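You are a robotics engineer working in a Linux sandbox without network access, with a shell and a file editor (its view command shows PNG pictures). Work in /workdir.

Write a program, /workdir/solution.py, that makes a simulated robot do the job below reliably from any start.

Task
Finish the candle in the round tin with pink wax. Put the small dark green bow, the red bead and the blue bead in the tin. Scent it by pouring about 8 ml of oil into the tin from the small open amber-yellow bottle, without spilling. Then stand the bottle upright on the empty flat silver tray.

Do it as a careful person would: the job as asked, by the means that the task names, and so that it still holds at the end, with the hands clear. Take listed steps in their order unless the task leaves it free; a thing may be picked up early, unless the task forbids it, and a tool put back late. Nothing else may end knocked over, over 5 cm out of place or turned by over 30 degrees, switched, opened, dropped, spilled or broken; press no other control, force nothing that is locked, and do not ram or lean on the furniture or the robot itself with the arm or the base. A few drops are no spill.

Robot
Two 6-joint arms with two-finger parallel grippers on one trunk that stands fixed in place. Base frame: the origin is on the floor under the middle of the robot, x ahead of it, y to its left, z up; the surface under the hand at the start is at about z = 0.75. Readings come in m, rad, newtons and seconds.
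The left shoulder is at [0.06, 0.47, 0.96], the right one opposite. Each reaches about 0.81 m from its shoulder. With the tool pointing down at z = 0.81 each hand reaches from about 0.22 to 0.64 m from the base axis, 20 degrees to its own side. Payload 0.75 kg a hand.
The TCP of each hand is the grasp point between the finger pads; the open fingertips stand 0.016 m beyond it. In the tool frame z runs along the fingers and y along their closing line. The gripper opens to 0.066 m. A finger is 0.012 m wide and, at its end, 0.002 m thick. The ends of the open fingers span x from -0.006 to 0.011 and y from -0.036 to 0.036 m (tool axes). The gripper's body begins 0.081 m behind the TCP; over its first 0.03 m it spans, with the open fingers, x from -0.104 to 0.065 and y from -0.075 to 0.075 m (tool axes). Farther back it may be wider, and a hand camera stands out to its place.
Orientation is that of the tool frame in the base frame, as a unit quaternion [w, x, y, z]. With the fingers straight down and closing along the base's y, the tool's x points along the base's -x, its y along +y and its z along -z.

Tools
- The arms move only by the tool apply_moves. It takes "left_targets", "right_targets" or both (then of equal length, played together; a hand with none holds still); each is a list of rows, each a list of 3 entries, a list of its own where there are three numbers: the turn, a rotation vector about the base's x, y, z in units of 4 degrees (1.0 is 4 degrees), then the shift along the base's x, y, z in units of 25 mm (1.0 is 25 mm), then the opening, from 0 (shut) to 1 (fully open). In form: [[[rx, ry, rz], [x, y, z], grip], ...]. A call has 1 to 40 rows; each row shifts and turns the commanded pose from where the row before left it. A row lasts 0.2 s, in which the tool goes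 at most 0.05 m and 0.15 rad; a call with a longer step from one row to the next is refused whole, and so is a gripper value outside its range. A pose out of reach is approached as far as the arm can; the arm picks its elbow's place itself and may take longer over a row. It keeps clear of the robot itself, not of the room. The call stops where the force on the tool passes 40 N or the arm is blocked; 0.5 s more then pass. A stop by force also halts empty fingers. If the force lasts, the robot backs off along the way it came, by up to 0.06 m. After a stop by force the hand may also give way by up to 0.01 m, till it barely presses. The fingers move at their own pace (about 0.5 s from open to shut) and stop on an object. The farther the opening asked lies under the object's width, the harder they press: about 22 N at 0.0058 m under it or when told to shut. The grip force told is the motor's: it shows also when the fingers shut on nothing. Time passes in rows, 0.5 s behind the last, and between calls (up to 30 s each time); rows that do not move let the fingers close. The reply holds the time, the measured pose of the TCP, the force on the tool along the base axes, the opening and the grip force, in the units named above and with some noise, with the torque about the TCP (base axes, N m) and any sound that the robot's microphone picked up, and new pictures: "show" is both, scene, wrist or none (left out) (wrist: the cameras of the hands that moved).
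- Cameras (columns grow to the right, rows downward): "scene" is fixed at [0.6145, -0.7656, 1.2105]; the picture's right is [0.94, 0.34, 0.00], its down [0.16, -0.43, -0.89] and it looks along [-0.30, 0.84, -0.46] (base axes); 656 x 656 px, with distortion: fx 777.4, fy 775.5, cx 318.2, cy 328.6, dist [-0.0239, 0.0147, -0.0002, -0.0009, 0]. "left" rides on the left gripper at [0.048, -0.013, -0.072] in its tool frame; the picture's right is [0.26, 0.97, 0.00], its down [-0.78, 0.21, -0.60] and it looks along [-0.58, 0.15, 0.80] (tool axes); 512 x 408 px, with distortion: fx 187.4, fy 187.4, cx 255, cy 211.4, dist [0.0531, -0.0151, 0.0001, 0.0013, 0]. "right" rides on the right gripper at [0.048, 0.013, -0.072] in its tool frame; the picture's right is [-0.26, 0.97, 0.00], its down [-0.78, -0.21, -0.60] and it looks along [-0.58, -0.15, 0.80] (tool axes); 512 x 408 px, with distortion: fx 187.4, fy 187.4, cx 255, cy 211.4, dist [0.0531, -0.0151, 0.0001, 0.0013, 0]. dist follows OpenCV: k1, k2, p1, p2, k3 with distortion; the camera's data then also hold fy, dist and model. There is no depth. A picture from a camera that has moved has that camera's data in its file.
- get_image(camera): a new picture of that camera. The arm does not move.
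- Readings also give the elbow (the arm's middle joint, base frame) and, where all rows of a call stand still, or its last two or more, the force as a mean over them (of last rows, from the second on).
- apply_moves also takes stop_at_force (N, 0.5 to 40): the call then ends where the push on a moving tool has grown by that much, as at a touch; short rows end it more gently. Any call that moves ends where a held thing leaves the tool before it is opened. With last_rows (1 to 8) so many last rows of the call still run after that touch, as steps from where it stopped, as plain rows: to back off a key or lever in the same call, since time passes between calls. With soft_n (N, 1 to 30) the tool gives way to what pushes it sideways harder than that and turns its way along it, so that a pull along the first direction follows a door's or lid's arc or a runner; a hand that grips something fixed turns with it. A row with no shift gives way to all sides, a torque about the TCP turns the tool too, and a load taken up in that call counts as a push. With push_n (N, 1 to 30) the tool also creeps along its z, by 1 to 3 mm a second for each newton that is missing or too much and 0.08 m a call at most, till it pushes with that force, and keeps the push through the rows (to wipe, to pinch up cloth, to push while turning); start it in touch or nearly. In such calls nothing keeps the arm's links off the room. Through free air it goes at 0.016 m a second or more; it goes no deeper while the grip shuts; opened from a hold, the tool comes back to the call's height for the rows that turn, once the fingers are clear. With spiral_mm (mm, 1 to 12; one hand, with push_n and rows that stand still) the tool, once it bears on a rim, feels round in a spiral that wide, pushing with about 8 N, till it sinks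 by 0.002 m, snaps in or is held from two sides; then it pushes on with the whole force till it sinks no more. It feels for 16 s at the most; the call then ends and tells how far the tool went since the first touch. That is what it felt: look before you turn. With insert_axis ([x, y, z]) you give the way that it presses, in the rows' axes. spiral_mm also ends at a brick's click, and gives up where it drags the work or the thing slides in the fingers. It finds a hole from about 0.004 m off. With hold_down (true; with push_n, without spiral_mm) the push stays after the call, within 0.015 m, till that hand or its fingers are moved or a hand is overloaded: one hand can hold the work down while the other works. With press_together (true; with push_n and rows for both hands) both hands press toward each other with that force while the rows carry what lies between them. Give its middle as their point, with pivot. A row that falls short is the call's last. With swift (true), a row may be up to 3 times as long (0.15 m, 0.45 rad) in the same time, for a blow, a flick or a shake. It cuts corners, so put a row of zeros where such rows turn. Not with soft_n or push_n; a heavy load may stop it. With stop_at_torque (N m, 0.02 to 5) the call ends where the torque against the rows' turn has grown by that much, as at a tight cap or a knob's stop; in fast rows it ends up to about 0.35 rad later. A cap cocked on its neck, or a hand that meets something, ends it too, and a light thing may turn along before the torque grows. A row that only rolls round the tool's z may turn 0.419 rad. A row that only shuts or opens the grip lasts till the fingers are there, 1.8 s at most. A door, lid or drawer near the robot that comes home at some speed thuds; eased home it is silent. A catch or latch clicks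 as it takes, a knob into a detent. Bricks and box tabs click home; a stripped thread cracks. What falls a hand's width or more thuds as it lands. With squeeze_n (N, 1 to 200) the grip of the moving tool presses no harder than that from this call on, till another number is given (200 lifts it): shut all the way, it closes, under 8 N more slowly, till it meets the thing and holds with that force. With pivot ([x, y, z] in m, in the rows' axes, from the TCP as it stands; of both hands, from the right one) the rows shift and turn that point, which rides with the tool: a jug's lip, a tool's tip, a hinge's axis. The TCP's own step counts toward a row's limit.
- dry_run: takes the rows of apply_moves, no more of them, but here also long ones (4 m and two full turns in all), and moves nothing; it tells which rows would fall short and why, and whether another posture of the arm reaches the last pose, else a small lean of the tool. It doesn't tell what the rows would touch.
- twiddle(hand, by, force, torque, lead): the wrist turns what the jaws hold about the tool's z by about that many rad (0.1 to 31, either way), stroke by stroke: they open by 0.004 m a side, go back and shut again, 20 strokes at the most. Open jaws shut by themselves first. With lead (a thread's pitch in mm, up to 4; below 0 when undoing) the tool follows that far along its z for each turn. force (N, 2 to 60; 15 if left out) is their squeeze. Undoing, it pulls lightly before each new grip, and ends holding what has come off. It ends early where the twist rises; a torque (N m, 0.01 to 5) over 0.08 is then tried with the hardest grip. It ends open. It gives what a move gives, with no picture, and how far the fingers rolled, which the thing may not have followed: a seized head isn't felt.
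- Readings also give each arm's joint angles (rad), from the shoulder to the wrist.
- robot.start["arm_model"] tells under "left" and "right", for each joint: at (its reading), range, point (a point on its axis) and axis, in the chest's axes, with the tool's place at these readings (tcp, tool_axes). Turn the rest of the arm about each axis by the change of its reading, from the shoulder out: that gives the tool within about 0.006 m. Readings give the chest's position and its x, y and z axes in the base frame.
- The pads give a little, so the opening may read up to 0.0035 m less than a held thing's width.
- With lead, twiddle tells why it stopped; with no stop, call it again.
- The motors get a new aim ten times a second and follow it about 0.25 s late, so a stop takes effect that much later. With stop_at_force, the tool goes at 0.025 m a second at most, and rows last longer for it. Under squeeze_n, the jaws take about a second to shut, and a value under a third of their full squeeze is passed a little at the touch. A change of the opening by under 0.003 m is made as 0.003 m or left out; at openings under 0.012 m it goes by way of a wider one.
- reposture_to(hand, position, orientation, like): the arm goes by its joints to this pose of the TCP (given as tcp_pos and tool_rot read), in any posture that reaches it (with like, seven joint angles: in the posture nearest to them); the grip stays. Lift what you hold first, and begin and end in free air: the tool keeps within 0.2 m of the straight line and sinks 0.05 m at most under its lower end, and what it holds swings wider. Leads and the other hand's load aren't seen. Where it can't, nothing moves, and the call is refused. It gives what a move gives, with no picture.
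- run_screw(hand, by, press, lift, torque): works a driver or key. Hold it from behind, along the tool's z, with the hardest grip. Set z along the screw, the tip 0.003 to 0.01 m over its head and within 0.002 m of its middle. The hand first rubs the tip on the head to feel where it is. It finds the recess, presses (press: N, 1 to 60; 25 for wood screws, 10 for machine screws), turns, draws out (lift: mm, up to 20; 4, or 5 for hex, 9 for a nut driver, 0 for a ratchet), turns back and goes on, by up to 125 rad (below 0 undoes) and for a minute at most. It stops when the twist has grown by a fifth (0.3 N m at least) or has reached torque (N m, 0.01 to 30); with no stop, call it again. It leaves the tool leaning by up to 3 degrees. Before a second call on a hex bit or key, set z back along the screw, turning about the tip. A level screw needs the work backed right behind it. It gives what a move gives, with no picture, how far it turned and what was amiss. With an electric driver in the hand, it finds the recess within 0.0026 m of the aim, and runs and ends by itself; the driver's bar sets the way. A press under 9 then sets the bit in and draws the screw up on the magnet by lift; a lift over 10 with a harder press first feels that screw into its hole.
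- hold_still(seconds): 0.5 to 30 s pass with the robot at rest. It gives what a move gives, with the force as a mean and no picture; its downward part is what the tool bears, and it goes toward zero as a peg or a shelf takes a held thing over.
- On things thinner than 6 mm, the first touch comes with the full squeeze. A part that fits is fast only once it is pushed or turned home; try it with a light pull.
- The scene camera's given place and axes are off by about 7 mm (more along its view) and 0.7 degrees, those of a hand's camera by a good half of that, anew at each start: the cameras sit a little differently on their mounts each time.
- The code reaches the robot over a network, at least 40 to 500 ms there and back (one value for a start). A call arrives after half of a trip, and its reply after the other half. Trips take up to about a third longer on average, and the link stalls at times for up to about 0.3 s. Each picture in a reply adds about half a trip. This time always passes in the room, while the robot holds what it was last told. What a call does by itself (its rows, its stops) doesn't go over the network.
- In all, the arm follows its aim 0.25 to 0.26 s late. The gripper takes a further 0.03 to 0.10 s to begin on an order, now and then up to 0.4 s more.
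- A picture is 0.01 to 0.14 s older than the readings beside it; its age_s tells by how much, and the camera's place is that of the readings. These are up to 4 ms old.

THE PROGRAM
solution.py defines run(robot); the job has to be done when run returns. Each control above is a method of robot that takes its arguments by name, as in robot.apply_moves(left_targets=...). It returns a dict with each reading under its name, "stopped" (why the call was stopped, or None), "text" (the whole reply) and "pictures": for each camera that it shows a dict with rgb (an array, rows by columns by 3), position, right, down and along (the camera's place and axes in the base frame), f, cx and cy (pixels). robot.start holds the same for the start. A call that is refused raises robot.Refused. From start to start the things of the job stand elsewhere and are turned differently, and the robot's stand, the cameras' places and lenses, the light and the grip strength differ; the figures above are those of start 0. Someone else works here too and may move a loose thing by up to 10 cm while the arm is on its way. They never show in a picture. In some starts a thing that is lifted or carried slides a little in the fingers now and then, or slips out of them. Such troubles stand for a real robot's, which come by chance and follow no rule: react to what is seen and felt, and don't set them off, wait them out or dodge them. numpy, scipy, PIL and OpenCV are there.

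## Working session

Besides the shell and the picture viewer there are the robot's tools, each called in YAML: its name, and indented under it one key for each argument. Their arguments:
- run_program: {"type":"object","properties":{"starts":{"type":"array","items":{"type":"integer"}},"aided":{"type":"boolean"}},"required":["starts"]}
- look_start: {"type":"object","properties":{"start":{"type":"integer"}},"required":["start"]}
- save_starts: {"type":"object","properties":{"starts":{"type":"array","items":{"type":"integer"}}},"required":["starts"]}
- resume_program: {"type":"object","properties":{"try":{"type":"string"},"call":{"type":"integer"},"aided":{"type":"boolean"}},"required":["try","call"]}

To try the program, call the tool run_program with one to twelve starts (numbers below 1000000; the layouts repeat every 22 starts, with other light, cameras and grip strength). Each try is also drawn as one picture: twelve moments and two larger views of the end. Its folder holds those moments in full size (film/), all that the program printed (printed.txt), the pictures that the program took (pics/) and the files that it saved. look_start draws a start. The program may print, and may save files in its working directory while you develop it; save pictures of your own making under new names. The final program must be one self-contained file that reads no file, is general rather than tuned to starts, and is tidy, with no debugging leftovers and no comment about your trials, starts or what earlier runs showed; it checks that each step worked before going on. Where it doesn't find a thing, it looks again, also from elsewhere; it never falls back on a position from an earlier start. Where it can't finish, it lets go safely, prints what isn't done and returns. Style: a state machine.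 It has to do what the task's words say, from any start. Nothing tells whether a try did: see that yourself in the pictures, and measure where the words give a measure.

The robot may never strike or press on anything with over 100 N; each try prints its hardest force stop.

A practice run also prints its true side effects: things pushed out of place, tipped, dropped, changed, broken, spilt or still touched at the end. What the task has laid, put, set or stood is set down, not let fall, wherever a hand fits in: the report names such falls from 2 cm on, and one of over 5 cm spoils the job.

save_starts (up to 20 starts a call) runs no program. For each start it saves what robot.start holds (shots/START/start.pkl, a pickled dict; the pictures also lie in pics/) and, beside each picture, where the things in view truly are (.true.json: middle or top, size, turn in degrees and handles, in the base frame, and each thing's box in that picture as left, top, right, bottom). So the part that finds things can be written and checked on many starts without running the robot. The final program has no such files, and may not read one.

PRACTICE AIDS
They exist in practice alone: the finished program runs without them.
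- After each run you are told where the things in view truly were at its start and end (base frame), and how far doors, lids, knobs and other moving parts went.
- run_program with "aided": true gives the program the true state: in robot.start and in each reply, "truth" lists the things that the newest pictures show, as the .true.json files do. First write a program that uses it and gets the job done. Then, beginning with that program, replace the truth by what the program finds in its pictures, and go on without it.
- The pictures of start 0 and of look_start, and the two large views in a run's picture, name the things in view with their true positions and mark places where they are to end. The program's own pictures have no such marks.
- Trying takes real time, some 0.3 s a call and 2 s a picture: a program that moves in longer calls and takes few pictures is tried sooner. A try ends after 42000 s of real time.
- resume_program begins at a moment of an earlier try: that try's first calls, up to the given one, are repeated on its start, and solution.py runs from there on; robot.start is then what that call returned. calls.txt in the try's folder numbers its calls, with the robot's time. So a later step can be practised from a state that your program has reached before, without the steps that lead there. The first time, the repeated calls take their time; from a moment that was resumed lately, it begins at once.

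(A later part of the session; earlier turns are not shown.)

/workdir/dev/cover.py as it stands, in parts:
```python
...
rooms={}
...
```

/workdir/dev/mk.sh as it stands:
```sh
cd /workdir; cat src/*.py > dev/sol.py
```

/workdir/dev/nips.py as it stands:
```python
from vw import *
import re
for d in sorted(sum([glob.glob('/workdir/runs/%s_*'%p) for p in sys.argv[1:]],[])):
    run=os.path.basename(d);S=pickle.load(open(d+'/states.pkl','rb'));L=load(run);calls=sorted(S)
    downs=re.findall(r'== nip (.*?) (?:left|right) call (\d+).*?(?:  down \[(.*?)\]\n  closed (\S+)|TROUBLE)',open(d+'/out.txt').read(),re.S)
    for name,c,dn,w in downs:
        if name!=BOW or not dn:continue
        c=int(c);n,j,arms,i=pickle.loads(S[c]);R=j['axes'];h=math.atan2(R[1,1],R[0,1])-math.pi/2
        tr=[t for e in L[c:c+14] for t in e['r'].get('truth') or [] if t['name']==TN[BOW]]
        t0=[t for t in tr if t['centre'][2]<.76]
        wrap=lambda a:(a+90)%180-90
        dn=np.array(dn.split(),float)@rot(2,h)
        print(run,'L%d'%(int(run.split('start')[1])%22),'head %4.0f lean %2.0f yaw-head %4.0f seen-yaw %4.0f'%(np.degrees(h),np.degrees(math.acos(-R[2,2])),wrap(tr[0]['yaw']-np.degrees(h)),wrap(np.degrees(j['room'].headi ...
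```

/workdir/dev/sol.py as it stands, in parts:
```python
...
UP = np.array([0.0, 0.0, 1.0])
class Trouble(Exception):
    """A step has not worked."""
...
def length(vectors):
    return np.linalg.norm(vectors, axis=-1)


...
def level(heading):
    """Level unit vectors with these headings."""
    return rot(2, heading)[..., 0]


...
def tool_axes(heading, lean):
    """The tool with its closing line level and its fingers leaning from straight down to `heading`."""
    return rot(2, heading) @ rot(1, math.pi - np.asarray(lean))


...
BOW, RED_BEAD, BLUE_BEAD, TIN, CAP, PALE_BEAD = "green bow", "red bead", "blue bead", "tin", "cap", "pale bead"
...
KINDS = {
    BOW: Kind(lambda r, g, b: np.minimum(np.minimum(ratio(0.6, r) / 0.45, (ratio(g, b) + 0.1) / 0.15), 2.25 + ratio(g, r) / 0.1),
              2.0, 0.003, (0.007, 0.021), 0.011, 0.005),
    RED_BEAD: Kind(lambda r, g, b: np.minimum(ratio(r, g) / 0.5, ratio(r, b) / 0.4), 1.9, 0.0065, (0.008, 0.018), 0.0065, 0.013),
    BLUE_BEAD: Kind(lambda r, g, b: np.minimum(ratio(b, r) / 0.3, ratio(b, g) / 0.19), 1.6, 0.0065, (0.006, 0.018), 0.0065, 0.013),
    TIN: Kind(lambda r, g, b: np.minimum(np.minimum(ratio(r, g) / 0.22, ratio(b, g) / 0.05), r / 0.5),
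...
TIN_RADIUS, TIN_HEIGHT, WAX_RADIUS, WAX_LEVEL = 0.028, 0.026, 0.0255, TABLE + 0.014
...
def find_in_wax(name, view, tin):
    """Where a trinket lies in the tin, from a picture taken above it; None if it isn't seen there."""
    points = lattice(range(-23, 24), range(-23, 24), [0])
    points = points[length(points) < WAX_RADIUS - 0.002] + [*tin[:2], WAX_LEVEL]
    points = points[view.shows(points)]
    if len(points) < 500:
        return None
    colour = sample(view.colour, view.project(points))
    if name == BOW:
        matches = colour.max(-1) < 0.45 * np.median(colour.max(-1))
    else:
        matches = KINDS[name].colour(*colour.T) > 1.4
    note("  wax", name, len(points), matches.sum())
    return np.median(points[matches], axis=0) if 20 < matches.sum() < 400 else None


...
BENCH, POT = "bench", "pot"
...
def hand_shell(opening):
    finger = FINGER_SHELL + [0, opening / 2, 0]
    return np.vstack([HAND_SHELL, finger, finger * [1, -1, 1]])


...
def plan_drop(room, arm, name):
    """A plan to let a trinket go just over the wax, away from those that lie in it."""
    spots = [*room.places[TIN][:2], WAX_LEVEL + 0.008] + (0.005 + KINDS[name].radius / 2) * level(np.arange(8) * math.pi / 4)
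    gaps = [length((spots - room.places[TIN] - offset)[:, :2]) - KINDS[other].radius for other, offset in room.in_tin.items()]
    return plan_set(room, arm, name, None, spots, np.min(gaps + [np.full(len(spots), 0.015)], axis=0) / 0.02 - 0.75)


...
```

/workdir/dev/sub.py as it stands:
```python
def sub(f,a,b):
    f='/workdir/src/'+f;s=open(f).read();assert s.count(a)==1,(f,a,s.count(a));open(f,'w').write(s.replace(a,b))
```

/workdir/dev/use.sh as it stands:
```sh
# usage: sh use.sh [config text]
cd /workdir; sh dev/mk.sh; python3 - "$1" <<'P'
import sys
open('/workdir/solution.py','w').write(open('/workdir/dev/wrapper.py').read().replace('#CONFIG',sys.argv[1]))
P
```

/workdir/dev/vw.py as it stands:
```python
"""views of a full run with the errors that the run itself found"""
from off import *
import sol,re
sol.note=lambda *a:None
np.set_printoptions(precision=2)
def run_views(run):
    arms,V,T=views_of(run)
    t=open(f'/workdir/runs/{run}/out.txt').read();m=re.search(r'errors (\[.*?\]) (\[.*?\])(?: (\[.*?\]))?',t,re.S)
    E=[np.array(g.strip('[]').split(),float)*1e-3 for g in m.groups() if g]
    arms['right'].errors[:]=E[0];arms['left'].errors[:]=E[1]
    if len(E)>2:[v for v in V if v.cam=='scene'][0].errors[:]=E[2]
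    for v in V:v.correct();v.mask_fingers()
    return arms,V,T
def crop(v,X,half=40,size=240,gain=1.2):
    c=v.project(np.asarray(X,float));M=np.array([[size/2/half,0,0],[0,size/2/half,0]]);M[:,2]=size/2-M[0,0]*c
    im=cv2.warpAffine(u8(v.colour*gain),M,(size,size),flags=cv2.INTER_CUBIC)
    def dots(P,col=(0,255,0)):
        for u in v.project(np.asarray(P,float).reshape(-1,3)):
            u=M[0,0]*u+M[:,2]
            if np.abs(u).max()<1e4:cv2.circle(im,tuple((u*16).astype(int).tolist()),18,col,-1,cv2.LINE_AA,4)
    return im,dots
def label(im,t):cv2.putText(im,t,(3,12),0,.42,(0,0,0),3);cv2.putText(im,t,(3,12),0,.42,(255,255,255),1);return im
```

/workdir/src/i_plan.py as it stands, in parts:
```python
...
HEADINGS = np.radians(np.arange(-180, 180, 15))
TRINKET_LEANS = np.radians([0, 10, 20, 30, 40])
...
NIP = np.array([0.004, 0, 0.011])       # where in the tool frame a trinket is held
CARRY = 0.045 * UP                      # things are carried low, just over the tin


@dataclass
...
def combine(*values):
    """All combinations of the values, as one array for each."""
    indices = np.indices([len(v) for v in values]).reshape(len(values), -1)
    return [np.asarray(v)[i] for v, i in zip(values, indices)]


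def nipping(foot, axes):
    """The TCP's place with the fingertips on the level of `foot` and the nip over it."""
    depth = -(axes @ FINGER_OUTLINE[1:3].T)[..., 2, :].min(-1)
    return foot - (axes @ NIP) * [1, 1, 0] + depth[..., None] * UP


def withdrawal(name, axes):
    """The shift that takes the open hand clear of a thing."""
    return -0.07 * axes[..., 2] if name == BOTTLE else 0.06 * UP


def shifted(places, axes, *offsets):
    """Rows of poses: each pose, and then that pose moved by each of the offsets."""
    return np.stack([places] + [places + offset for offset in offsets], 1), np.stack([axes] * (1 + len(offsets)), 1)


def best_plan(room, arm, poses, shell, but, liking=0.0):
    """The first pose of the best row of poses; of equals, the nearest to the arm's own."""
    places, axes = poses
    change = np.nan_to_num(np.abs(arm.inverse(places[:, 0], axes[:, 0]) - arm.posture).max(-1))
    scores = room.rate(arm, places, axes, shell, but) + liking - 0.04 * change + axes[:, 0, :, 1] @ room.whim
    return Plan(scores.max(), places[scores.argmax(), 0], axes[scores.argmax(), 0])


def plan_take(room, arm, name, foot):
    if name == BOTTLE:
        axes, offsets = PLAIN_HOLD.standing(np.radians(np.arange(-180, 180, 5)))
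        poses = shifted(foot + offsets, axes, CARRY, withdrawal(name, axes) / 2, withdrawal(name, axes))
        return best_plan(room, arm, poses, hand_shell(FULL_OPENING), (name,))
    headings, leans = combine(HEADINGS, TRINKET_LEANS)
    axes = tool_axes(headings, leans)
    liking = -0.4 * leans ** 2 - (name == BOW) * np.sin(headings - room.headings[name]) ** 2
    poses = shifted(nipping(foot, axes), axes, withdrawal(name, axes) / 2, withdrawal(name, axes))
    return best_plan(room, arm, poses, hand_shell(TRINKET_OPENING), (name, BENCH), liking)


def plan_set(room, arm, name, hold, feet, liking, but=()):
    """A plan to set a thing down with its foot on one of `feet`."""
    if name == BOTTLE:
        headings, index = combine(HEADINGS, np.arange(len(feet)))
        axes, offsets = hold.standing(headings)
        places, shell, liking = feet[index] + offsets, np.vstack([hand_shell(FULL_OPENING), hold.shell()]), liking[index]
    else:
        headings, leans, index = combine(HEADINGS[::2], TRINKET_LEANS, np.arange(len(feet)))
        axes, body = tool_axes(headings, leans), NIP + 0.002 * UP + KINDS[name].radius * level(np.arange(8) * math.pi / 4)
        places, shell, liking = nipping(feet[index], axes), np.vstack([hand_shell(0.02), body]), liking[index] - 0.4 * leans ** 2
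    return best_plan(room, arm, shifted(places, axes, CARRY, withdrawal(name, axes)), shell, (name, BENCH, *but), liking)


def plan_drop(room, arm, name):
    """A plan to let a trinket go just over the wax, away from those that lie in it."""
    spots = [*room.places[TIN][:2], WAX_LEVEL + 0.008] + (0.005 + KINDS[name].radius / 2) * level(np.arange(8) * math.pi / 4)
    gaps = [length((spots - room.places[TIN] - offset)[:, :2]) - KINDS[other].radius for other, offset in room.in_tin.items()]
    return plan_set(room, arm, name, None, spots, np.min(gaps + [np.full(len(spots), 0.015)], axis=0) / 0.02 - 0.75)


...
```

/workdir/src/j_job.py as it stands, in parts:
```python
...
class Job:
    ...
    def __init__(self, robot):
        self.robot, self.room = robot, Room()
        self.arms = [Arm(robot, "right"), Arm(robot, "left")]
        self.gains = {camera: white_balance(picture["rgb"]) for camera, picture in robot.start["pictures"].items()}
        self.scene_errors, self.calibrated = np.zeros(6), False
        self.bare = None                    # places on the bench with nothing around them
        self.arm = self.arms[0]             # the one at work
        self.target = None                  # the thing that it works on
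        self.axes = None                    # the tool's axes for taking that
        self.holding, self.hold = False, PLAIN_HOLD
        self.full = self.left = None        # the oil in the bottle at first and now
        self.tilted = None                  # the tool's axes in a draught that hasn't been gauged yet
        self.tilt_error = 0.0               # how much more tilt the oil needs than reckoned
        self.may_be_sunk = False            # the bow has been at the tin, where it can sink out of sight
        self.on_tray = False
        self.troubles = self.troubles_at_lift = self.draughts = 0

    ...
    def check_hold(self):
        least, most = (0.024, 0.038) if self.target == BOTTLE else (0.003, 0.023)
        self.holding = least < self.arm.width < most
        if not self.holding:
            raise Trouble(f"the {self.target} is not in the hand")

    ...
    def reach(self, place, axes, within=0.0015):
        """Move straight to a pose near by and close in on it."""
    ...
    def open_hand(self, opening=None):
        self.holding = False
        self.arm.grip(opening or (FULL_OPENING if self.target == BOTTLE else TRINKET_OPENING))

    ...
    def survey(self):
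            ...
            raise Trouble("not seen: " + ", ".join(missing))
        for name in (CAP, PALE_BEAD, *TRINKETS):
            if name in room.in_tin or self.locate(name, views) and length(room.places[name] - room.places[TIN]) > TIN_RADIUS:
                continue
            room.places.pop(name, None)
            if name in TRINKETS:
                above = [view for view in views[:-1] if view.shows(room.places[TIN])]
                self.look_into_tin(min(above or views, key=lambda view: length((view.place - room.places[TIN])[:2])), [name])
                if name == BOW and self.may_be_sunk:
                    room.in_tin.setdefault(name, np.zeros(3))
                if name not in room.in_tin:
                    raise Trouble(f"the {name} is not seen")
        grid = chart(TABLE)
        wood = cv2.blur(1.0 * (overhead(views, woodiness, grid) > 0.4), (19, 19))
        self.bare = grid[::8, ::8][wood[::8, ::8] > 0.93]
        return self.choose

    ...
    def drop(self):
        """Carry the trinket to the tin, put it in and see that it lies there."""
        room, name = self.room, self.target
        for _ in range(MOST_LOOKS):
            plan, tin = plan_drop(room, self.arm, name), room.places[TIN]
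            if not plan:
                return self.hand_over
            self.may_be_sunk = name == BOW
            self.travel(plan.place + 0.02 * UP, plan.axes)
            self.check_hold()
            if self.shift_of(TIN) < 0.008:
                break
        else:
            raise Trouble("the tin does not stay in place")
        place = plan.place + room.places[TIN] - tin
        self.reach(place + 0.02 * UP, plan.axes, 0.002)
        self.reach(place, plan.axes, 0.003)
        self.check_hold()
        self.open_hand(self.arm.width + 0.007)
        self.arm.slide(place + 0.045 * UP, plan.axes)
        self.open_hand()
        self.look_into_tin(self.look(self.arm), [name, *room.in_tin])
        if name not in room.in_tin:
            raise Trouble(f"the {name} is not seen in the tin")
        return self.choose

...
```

```bash
cd /workdir; ls runs/023_start78/pics; cat > solution.py <<'E'
import numpy as np
def run(robot):
    def show(tag,r):
        print(tag,r['right_gripper_width'],r['right_tcp_pos'],[(t['centre'],t['tilt'],t['yaw']) for t in r['truth'] if 'bow' in t['name']])
    show('start',robot.get_image(camera='right'))
    show('wait',robot.hold_still(seconds=1.3))
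    show('open',robot.apply_moves(right_targets=[[[0,0,0],[0,0,0],0.024/0.066]]*3))
E
python3 -c "
from PIL import Image
import glob
f=sorted(glob.glob('/workdir/runs/023_start78/pics/*right.png'))[-1];print(f)
Image.open(f).crop((170,90,350,270)).resize((900,900),Image.LANCZOS).save('/workdir/viz/held.png')"
```

```text
076_right.json
076_right.png
077_scene.json
077_scene.png
/workdir/runs/023_start78/pics/076_right.png
```

resume_program:
  try: "021_start78"
  call: 58
  aided: true

```text
start 78: the program crashed; ended at 120 s after 1 calls; force stops 0; side effects: bow is still touched; bow does not stay where it was left; picture: runs/026_start78/film.png
truly, at the start (base frame, m): green resin bow middle [0.509, -0.351, 0.752], turned 69.0 degrees; candle tin middle [0.574, -0.16, 0.763], turned -108.0 degrees; red glass bead middle [0.272, -0.158, 0.757], turned -11.0 degrees; blue glass bead middle [0.409, -0.151, 0.757], turned 113.0 degrees; yellow fragrance oil bottle middle [0.564, -0.011, 0.783], turned -120.0 degrees; cooling tray middle [0.476, 0.197, 0.756], turned 98.0 degrees; white glass bead middle [0.48, -0.31, 0.757], turned -90.0 degrees; tweezers leaf middle [0.655, -0.4, 0.755], turned to -0.0 degrees (shut 6.0, open 0.0); steel tweezers middle [0.668, -0.408, 0.754], turned 1.0 degrees; yellow fragrance oil bottle cap middle [0.36, -0.09, 0.757], turned -90.0 degrees; hot plate dial middle [0.625, -0.021, 0.778], turned to 0.0 degrees (shut 0.0, open 243.0); pink glass bead middle [0.794, -0.433, 0.757], turned -50.0 degrees
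truly, at the end (base frame, m): green resin bow middle [0.579, -0.151, 0.769], turned 61.0 degrees; candle tin middle [0.574, -0.16, 0.763], turned -108.0 degrees; red glass bead middle [0.272, -0.158, 0.757], turned -11.0 degrees; blue glass bead middle [0.409, -0.151, 0.757], turned 113.0 degrees; yellow fragrance oil bottle middle [0.564, -0.011, 0.783], turned -120.0 degrees; cooling tray middle [0.476, 0.197, 0.756], turned 98.0 degrees; hot plate dial middle [0.625, -0.021, 0.778], turned to 0.0 degrees (shut 0.0, open 243.0); white glass bead middle [0.48, -0.31, 0.757], turned -90.0 degrees; steel stirring spoon middle [0.678, 0.011, 0.858], turned 28.0 degrees; hot plate middle [0.71, 0.016, 0.785], turned -91.0 degrees; yellow fragrance oil bottle cap middle [0.36, -0.09, 0.757], turned -90.0 degrees; steel melting pot middle [0.669, 0.029, 0.85], turned -97.0 degrees; silicone heart mould middle [0.806, -0.204, 0.766], turned -86.0 degrees; steel tweezers middle [0.668, -0.408, 0.754], turned 1.0 degrees; orange paintbrush middle [0.886, 0.009, 0.848], turned -99.0 degrees; bag of wax granules middle [0.938, -0.131, 0.786]
truly, parts that move: tweezers leaf turns from 6 (shut) to 0 (open) degrees: -0 at the start, -0 to -0 on the way, -0 at the end; hot plate dial turns from 0 (shut) to 243 (open) degrees: 0 at the start, 0 to 0 on the way, 0 at the end; blue socket button slides from 0 (shut) to 3 (open) mm: -0 at the start, -0 to -0 on the way, -0 at the end; green socket button slides from 0 (shut) to 3 (open) mm: -0 at the start, -0 to -0 on the way, -0 at the end; red socket button slides from 0 (shut) to 3 (open) mm: -0 at the start, -0 to -0 on the way, -0 at the end; kitchen scale tare button slides from 0 (shut) to 2 (open) mm: -0 at the start,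 -0 to -0 on the way, -0 at the end; pink table drawer slides from 0 (shut) to 210 (open) mm: 0 at the start, 0 to 0 on the way, 0 at the end
Traceback (most recent call last):
  File "solution.py", line 5, in run
    show('start',robot.get_image(camera='right'))
    ~~~~^^^^^^^^^^^^^^^^^^^^^^^^^^^^^^^^^^^^^^^^^
  File "solution.py", line 4, in show
    print(tag,r['right_gripper_width'],r['right_tcp_pos'],[(t['centre'],t['tilt'],t['yaw']) for t in r['truth'] if 'bow' in t['name']])
              ~^^^^^^^^^^^^^^^^^^^^^^^
KeyError: 'right_gripper_width'
```

View /workdir/viz/held.png

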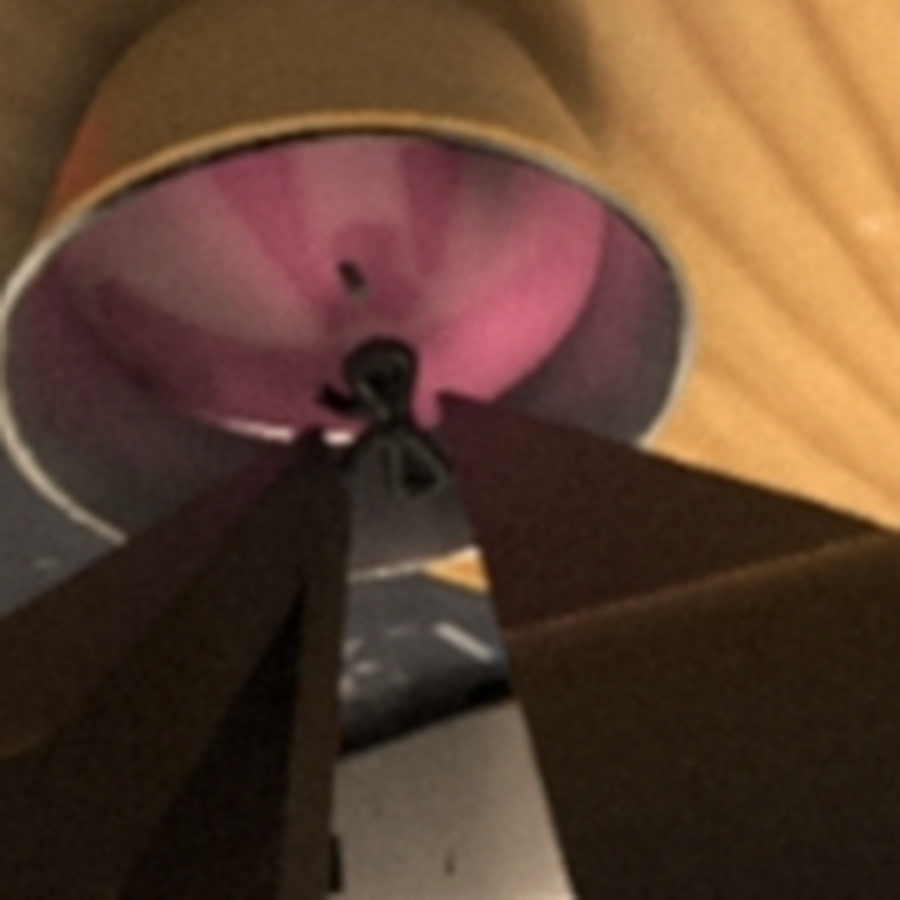

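```bash
cd /workdir; cat > solution.py <<'E'
import numpy as np
def run(robot):
    def show(tag,r):
        print(tag,r.get('right_gripper_width'),r.get('right_tcp_pos'),[(t['centre'],t['tilt'],t['yaw']) for t in r['truth'] if 'bow' in t['name']])
    show('start',robot.get_image(camera='right'))
    show('wait',robot.hold_still(seconds=1.3))
    show('open',robot.apply_moves(right_targets=[[[0,0,0],[0,0,0],0.0188/0.066]]*4))
E
```

```text
(no output)
```

resume_program:
  try: "021_start78"
  call: 58
  aided: true

```text
start 78: the program ran to its end; ended at 125 s after 3 calls; force stops 0; side effects: none; picture: runs/027_start78/film.png
truly, at the start (base frame, m): green resin bow middle [0.509, -0.351, 0.752], turned 69.0 degrees; candle tin middle [0.574, -0.16, 0.763], turned -108.0 degrees; red glass bead middle [0.272, -0.158, 0.757], turned -11.0 degrees; blue glass bead middle [0.409, -0.151, 0.757], turned 113.0 degrees; yellow fragrance oil bottle middle [0.564, -0.011, 0.783], turned -120.0 degrees; cooling tray middle [0.476, 0.197, 0.756], turned 98.0 degrees; white glass bead middle [0.48, -0.31, 0.757], turned -90.0 degrees; tweezers leaf middle [0.655, -0.4, 0.755], turned to -0.0 degrees (shut 6.0, open 0.0); steel tweezers middle [0.668, -0.408, 0.754], turned 1.0 degrees; yellow fragrance oil bottle cap middle [0.36, -0.09, 0.757], turned -90.0 degrees; hot plate dial middle [0.625, -0.021, 0.778], turned to 0.0 degrees (shut 0.0, open 243.0); pink glass bead middle [0.794, -0.433, 0.757], turned -50.0 degrees
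truly, at the end (base frame, m): green resin bow middle [0.579, -0.15, 0.76], turned 59.0 degrees; candle tin middle [0.574, -0.16, 0.763], turned -108.0 degrees; red glass bead middle [0.272, -0.158, 0.757], turned -11.0 degrees; blue glass bead middle [0.409, -0.151, 0.757], turned 113.0 degrees; yellow fragrance oil bottle middle [0.564, -0.011, 0.783], turned -120.0 degrees; cooling tray middle [0.476, 0.197, 0.756], turned 98.0 degrees; white glass bead middle [0.48, -0.31, 0.757], turned -90.0 degrees; steel stirring spoon middle [0.678, 0.011, 0.858], turned 28.0 degrees; hot plate middle [0.71, 0.016, 0.785], turned -91.0 degrees; yellow fragrance oil bottle cap middle [0.36, -0.09, 0.757], turned -90.0 degrees; steel melting pot middle [0.669, 0.029, 0.85], turned -97.0 degrees; silicone heart mould middle [0.806, -0.204, 0.766], turned -86.0 degrees; steel tweezers middle [0.668, -0.408, 0.754], turned 1.0 degrees; orange paintbrush middle [0.886, 0.009, 0.848], turned -99.0 degrees; bag of wax granules middle [0.938, -0.131, 0.786]; tissue roll middle [0.933, -0.255, 0.797], turned -90.0 degrees
truly, parts that move: tweezers leaf turns from 6 (shut) to 0 (open) degrees: -0 at the start, -0 to -0 on the way, -0 at the end; hot plate dial turns from 0 (shut) to 243 (open) degrees: 0 at the start, 0 to 0 on the way, 0 at the end
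start None None [([0.579, -0.151, 0.769], 20, 61.0)]
wait 0.0118 [0.5764, -0.153, 0.7815] [([0.579, -0.151, 0.768], 20, 61.0)]
open 0.0187 [0.5764, -0.153, 0.7808] [([0.579, -0.15, 0.76], 21, 59.0)]
```

```bash
cd /workdir/dev; grep -h -A8 "== nip green" ../runs/01[3579]_*/out.txt ../runs/020_*/out.txt | grep closed | awk '{printf "%.1f ",$2*1000}'; echo; grep -h -A8 "== nip .* bead" ../runs/01[79]_*/out.txt ../runs/020_*/out.txt | grep closed | awk '{printf "%.1f ",$2*1000}'; echo; cat sub.py; python3 nips.py 019 020 | cut -c1-140
```

```text
11.7 11.9 11.9 15.9 16.2 11.9 12.0 11.8 11.8 11.8 12.0 11.7 11.8 11.9 16.2 0.0 11.7 11.8 11.6 12.2 11.9 11.8 16.9 11.8 11.7 11.7 11.7 0.0 11.8 11.8 11.6 11.9 11.8 16.1 11.8 11.6 11.9 11.8 11.7 11.9 11.8 11.7 11.8 0.0 11.6 11.6 
12.4 12.7 12.5 12.7 12.5 0.0 0.0 12.5 12.2 12.6 12.7 13.0 12.5 12.2 12.6 12.2 12.2 12.6 12.2 12.2 12.3 12.3 12.2 12.6 12.6 12.2 12.2 12.2 12.2 12.2 10.4 12.6 12.5 12.2 12.6 12.6 12.7 10.8 12.3 12.3 12.2 12.2 12.2 11.9 12.2 12.2 12.1 12.9 12.3 12.5 12.5 12.2 12.4 12.7 
def sub(f,a,b):
    f='/workdir/src/'+f;s=open(f).read();assert s.count(a)==1,(f,a,s.count(a));open(f,'w').write(s.replace(a,b))
019_start48 L4 head   15 lean 10 yaw-head    1 seen-yaw    0 down [2.2 0.7 2.9] 0.0117 pushed [0. 0.] 0.0
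019_start49 L5 head   90 lean  0 yaw-head   -3 seen-yaw    0 down [ 0.9 -1.2  2.2] 0.0117 pushed [-1.  1.] 3.0
019_start52 L8 head  -30 lean  0 yaw-head   -7 seen-yaw   -1 down [-0.7  0.8  1.7] 0.0117 pushed [0. 1.] 8.0
019_start54 L10 head   15 lean 20 yaw-head  -35 seen-yaw    2 down [2.8 1.8 2.8] 0.0 pushed [-12.  -1.] 31.0
019_start54 L10 head   30 lean 20 yaw-head  -19 seen-yaw    2 down [ 1.  -1.2  3.8] 0.0118 pushed [-1. -4.] 21.0
019_start57 L13 head    0 lean  0 yaw-head    7 seen-yaw   -1 down [-0.9  0.5  4.4] 0.0118 pushed [-2.  1.] -6.0
019_start60 L16 head   15 lean  0 yaw-head   -1 seen-yaw    1 down [-2.3 -0.5  4. ] 0.0116 pushed [0. 0.] 1.0
019_start61 L17 head    0 lean  0 yaw-head   -4 seen-yaw   -0 down [ 0.2 -0.3  1.6] 0.0119 pushed [ 0. -2.] -355.0
019_start65 L21 head -255 lean  0 yaw-head   10 seen-yaw    1 down [-0.5  1.8  1. ] 0.0118 pushed [1. 4.] -11.0
020_start66 L0 head -255 lean  0 yaw-head   33 seen-yaw   -2 down [-0.7  1.   2.5] 0.0161 pushed [0. 1.] -1.0
020_start67 L1 head   90 lean  0 yaw-head   -8 seen-yaw   -0 down [0.5 0.6 0.4] 0.0118 pushed [-1. -1.] 6.0
020_start68 L2 head   45 lean  0 yaw-head   -1 seen-yaw    0 down [ 0.4 -0.8  1.9] 0.0116 pushed [1. 1.] 1.0
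020_start69 L3 head  -15 lean 20 yaw-head   -5 seen-yaw   -1 down [ 0.7 -0.5  1.9] 0.0119 pushed [ 1. -3.] 6.0
020_start70 L4 head   15 lean 10 yaw-head    1 seen-yaw    0 down [ 2.5 -0.4  2.4] 0.0118 pushed [0. 1.] -1.0
020_start71 L5 head   75 lean  0 yaw-head    5 seen-yaw   -1 down [ 1.4 -0.2  0.6] 0.0117 pushed [0. 2.] -6.0
020_start72 L6 head -180 lean  0 yaw-head   13 seen-yaw    2 down [-0.3  1.3  1. ] 0.0119 pushed [1. 1.] -11.0
020_start73 L7 head -255 lean  0 yaw-head   -3 seen-yaw    1 down [ 1.2 -0.   1.7] 0.0118 pushed [0. 0.] 4.0
020_start74 L8 head  -30 lean  0 yaw-head   -7 seen-yaw   -0 down [-1.1 -0.9  2.3] 0.0117 pushed [ 1. -1.] 7.0
020_start75 L9 head   60 lean  0 yaw-head  -13 seen-yaw   -2 down [ 1.1 -1.7  2.3] 0.0118 pushed [ 0. -4.] 13.0
020_start76 L10 head   15 lean 20 yaw-head  -35 seen-yaw    2 down [4.2 1.8 2.2] 0.0 pushed [-16.   2.] 45.0
020_start76 L10 head   45 lean 20 yaw-head  -20 seen-yaw    1 down [ 2.  -2.3  2.5] 0.0116 pushed [-3. -3.] 18.0
020_start77 L11 head    0 lean  0 yaw-head    1 seen-yaw   -1 down [-0.6 -0.7  1.4] 0.0116 pushed [ 0. -2.] 0.0
```

```bash
cd /workdir/dev && cat > ed.py <<'E'
from sub import sub
sub('i_plan.py','''CARRY = 0.045 * UP                      # things are carried low, just over the tin
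''','''CARRY = 0.045 * UP                      # things are carried low, just over the tin
DROP_HEIGHT = WAX_LEVEL + 0.008         # of the fingertips as they let a trinket go
''')
sub('i_plan.py','''def withdrawal(name, axes):
''','''def trinket_shell(name):
    """Points on the hand and around the trinket in it."""
    return np.vstack([hand_shell(0.02), NIP + 0.002 * UP + KINDS[name].radius * level(np.arange(8) * math.pi / 4)])


def withdrawal(name, axes):
''')
sub('i_plan.py','''        axes, body = tool_axes(headings, leans), NIP + 0.002 * UP + KINDS[name].radius * level(np.arange(8) * math.pi / 4)
        places, shell, liking = nipping(feet[index], axes), np.vstack([hand_shell(0.02), body]), liking[index] - 0.4 * leans ** 2
''','''        axes = tool_axes(headings, leans)
        places, shell, liking = nipping(feet[index], axes), trinket_shell(name), liking[index] - 0.4 * leans ** 2
''')
sub('i_plan.py','''    """A plan to let a trinket go just over the wax, away from those that lie in it."""
    spots = [*room.places[TIN][:2], WAX_LEVEL + 0.008] + (0.005 + KINDS[name].radius / 2) * level(np.arange(8) * math.pi / 4)
    gaps = [length((spots - room.places[TIN] - offset)[:, :2]) - KINDS[other].radius for other, offset in room.in_tin.items()]
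    return plan_set(room, arm, name, None, spots, np.min(gaps + [np.full(len(spots), 0.015)], axis=0) / 0.02 - 0.75)
''','''    """A plan to let a trinket go just over the wax, beside the wick and away from those that lie there.

    The bow goes in crosswise, since it is too long to fit between the wick and the wall."""
    headings, leans, bearings = combine(HEADINGS[::2], TRINKET_LEANS, np.radians((-90, 90) if name == BOW else range(0, 360, 45)))
    offsets, axes = (0.011 if name == BOW else 0.009) * level(headings + bearings), tool_axes(headings, leans)
    gaps = [length((offsets - offset)[:, :2]) - KINDS[other].radius for other, offset in room.in_tin.items()]
    liking = np.min(gaps + [np.full(len(offsets), 0.015)], axis=0) / 0.02 - 0.75 - 0.4 * leans ** 2
    poses = shifted(nipping([*room.places[TIN][:2], DROP_HEIGHT] + offsets, axes), axes, CARRY, withdrawal(name, axes))
    return best_plan(room, arm, poses, trinket_shell(name), (name, BENCH), liking)
''')
sub('j_job.py','''        self.may_be_sunk = False            # the bow has been at the tin, where it can sink out of sight
''','''        self.bow_let_in = None              # where in the tin the bow went, which can sink out of sight
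''')
sub('j_job.py','''                if name == BOW and self.may_be_sunk:
                    room.in_tin.setdefault(name, np.zeros(3))
''','''                if name == BOW and name not in room.in_tin and self.bow_let_in is not None:
                    print(f"the {name} was let into the wax and is seen nowhere else: it is taken to have sunk")
                    room.in_tin[name] = self.bow_let_in
''')
sub('j_job.py','''            self.may_be_sunk = name == BOW
''','''            if name == BOW:
                self.bow_let_in = plan.place + plan.axes @ NIP - tin
''')
sub('j_job.py','''        self.reach(place, plan.axes, 0.003)
        self.check_hold()
        self.open_hand(self.arm.width + 0.007)
''','''        self.reach(place, plan.axes, 0.002)
        self.check_hold()
        self.open_hand(self.arm.width + 0.006)
''')
sub('j_job.py','''        if name not in room.in_tin:
            raise Trouble(f"the {name} is not seen in the tin")
        return self.choose
''','''        if name in room.in_tin:
            return self.choose
        if name == BOW:
            return self.survey
        raise Trouble(f"the {name} is not seen in the tin")
''')
sub('j_job.py','''        """Carry the trinket to the tin, put it in and see that it lies there."""
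''','''        """Carry the trinket to the tin, put it in and see that it lies there, or the bow at least nowhere else."""
''')
E
python3 ed.py && sh mk.sh && cat st.py && cat cover3.py | head -40
```

```text
from vw import *
import sol
def state(run,call):
    L=load(run);rb=Fake({**L[0]['r']});job=Job(rb)
    name,d,arms,i=pickle.loads(pickle.load(open(f'/workdir/runs/{run}/states.pkl','rb'))[call])
    job.__dict__.update(d);job.arm=job.arms[i]
    for a,x in zip(job.arms,arms):a.__dict__.update(x)
    return job
from cover import *
rng=np.random.default_rng(0);res=[]
for k in sorted(rooms):
    j=rooms[k];r=j.room
    for n in TRINKETS:r.places.pop(n,None)
    f0=r.places[BOTTLE].copy();n=0
    while n<15:
        f=f0+rng.uniform(.05,.1)*level(rng.uniform(0,6.3))
        if length(f[:2])>.6 or f[0]<.27 or length(f-r.places[TIN])<.07 or length(f-r.places[CAP])<.055 or length((f-r.places[POT])[:2])<.135:continue
        if (np.abs((f-r.places[TRAY])@rot(2,r.headings[TRAY]))[:2]<TRAY_HALF+.035).all():continue
        n+=1;out=[]
        for lean,step in ((55,15),(55,5),(40,5),(25,5),(63,5)):
            sol.PLAIN_HOLD=plain(math.radians(lean));sol.HEADINGS=np.radians(np.arange(-180,180,step))
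            out.append(max(sol.plan_take(r,a,BOTTLE,f).score for a in j.arms))
        res.append(out)
        if out[0]<0.1:print(k,f[:2].round(3),np.round(out,2))
res=np.array(res);print(len(res),(res>-9).mean(0),(res.max(1)>-9).mean())
```

```bash
cd /workdir/dev && cat cover.py | head -30; cat > cover4.py <<'E'
from cover import *
rng=np.random.default_rng(0)
for k in sorted(rooms):
    j=rooms[k];r=j.room;r.places.pop(BOW,None);t0=r.places[TIN].copy();out=[]
    p=[sol.plan_drop(r,a,BOW) for a in j.arms]
    b=max(p,key=lambda p:p.score)
    for n in range(8):
        f=t0+rng.uniform(.05,.1)*level(rng.uniform(0,6.3))
        if length((f-r.places[POT])[:2])<.145 or any(length((f-r.places[x])[:2])<.055 for x in r.places if x not in(TIN,POT,TRAY)):continue
        r.places[TIN]=f;out.append(max(sol.plan_drop(r,a,BOW).score for a in j.arms));r.places[TIN]=t0
    print(k,t0[:2].round(3),np.round([x.score for x in p],2),'lean %.0f'%np.degrees(math.acos(min(1,-b.axes[2,2]))),np.round(out,2))
E
python3 cover4.py
```

```text
from st import *
import glob,os,sys
rooms={}
for d in sorted(glob.glob('/workdir/runs/01[23578]_*')):
    if not os.path.exists(d+'/states.pkl'):continue
    run=os.path.basename(d);k=int(run.split('start')[1])%22
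    if k in rooms:continue
    S=pickle.load(open(d+'/states.pkl','rb'))
    for c in sorted(S):
        if pickle.loads(S[c])[0]=='choose':
            try:
                j=state(run,c)
                if not hasattr(j.room,'whim'):j.room.whim=np.zeros(3)
                if TIN in j.room.places: rooms[k]=j
            except Exception as e:print(run,e)
            break
print(sorted(rooms))
def plain(lean):
    return Hold(tool_axes(0, lean).T @ [BOTTLE_AHEAD, 0, -BOTTLE_GRIP], tool_axes(0, lean).T @ UP)
if __name__=='__main__':
  for k in sorted(rooms):
    j=rooms[k];r=j.room
    for n in TRINKETS:r.places.pop(n,None)
    out=[]
    for lean in (30,40,50,55,62,70):
        sol.PLAIN_HOLD=plain(math.radians(lean))
        out.append([sol.plan_take(r,a,BOTTLE,r.places[BOTTLE]).score for a in j.arms])
    print(k,r.places[BOTTLE][:2].round(3),np.array(out).T.round(2).tolist())
[0, 1, 2, 4, 5, 6, 10, 11, 12, 14, 15, 16, 17, 18, 19, 20, 21]
0 [ 0.54 -0.19] [0.35 -inf] lean 0 [0.25 0.25 0.25 0.25 0.13 0.13 0.13]
1 [ 0.44 -0.12] [ 0.37 -0.41] lean 0 [0.38 0.33 0.38 0.25 0.38]
2 [ 0.55 -0.05] [0.11 -inf] lean 30 [ 0.25 -0.06 -0.06  0.25]
4 [ 0.54 -0.05] [ 0.12 -0.39] lean 30 [0.13 0.21 0.25]
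5 [ 0.56 -0.1 ] [0.21 -inf] lean 20 [ 0.33  0.08 -0.01 -0.07  0.25 -0.17  0.33]
6 [ 0.37 -0.1 ] [0.37 0.11] lean 0 [0.38 0.38 0.38 0.37 0.38 0.36 0.37 0.37]
10 [ 0.39 -0.06] [0.37 0.16] lean 0 [0.34 0.37 0.33 0.36 0.37 0.36 0.37 0.25]
11 [ 0.57 -0.  ] [-0.26 -0.35] lean 40 [ 0.13  0.13  0.25 -0.44]
12 [ 0.58 -0.16] [0.24 -inf] lean 20 [0.13 0.37 0.37 0.29 0.37 0.25 0.37]
14 [ 0.44 -0.15] [0.37 -inf] lean 0 [0.37 0.37 0.37 0.37 0.37 0.25 0.27]
15 [ 0.49 -0.1 ] [0.33 -inf] lean 10 [0.33 0.19 0.13 0.36]
16 [ 0.42 -0.11] [ 0.37 -0.18] lean 0 [0.33 0.37 0.25 0.37 0.38 0.37]
17 [ 0.59 -0.19] [0.25 -inf] lean 20 [-0.16  0.37  0.37  0.09 -0.06  0.37 -0.36]
18 [ 0.55 -0.12] [0.25 -inf] lean 20 [ 0.33  0.25  0.33  0.25  0.36  0.33 -0.35  0.06]
19 [ 0.53 -0.13] [0.32 -inf] lean 10 [0.37 0.12 0.37 0.34 0.37 0.33 0.13]
20 [ 0.52 -0.06] [ 0.25 -0.33] lean 20 [0.12 0.37 0.13 0.25 0.13 0.33]
21 [ 0.49 -0.09] [0.32 -inf] lean 10 [0.36 0.34 0.13 0.32]
```

```bash
cd /workdir/dev && sh use.sh ""
```

```text
(no output)
```

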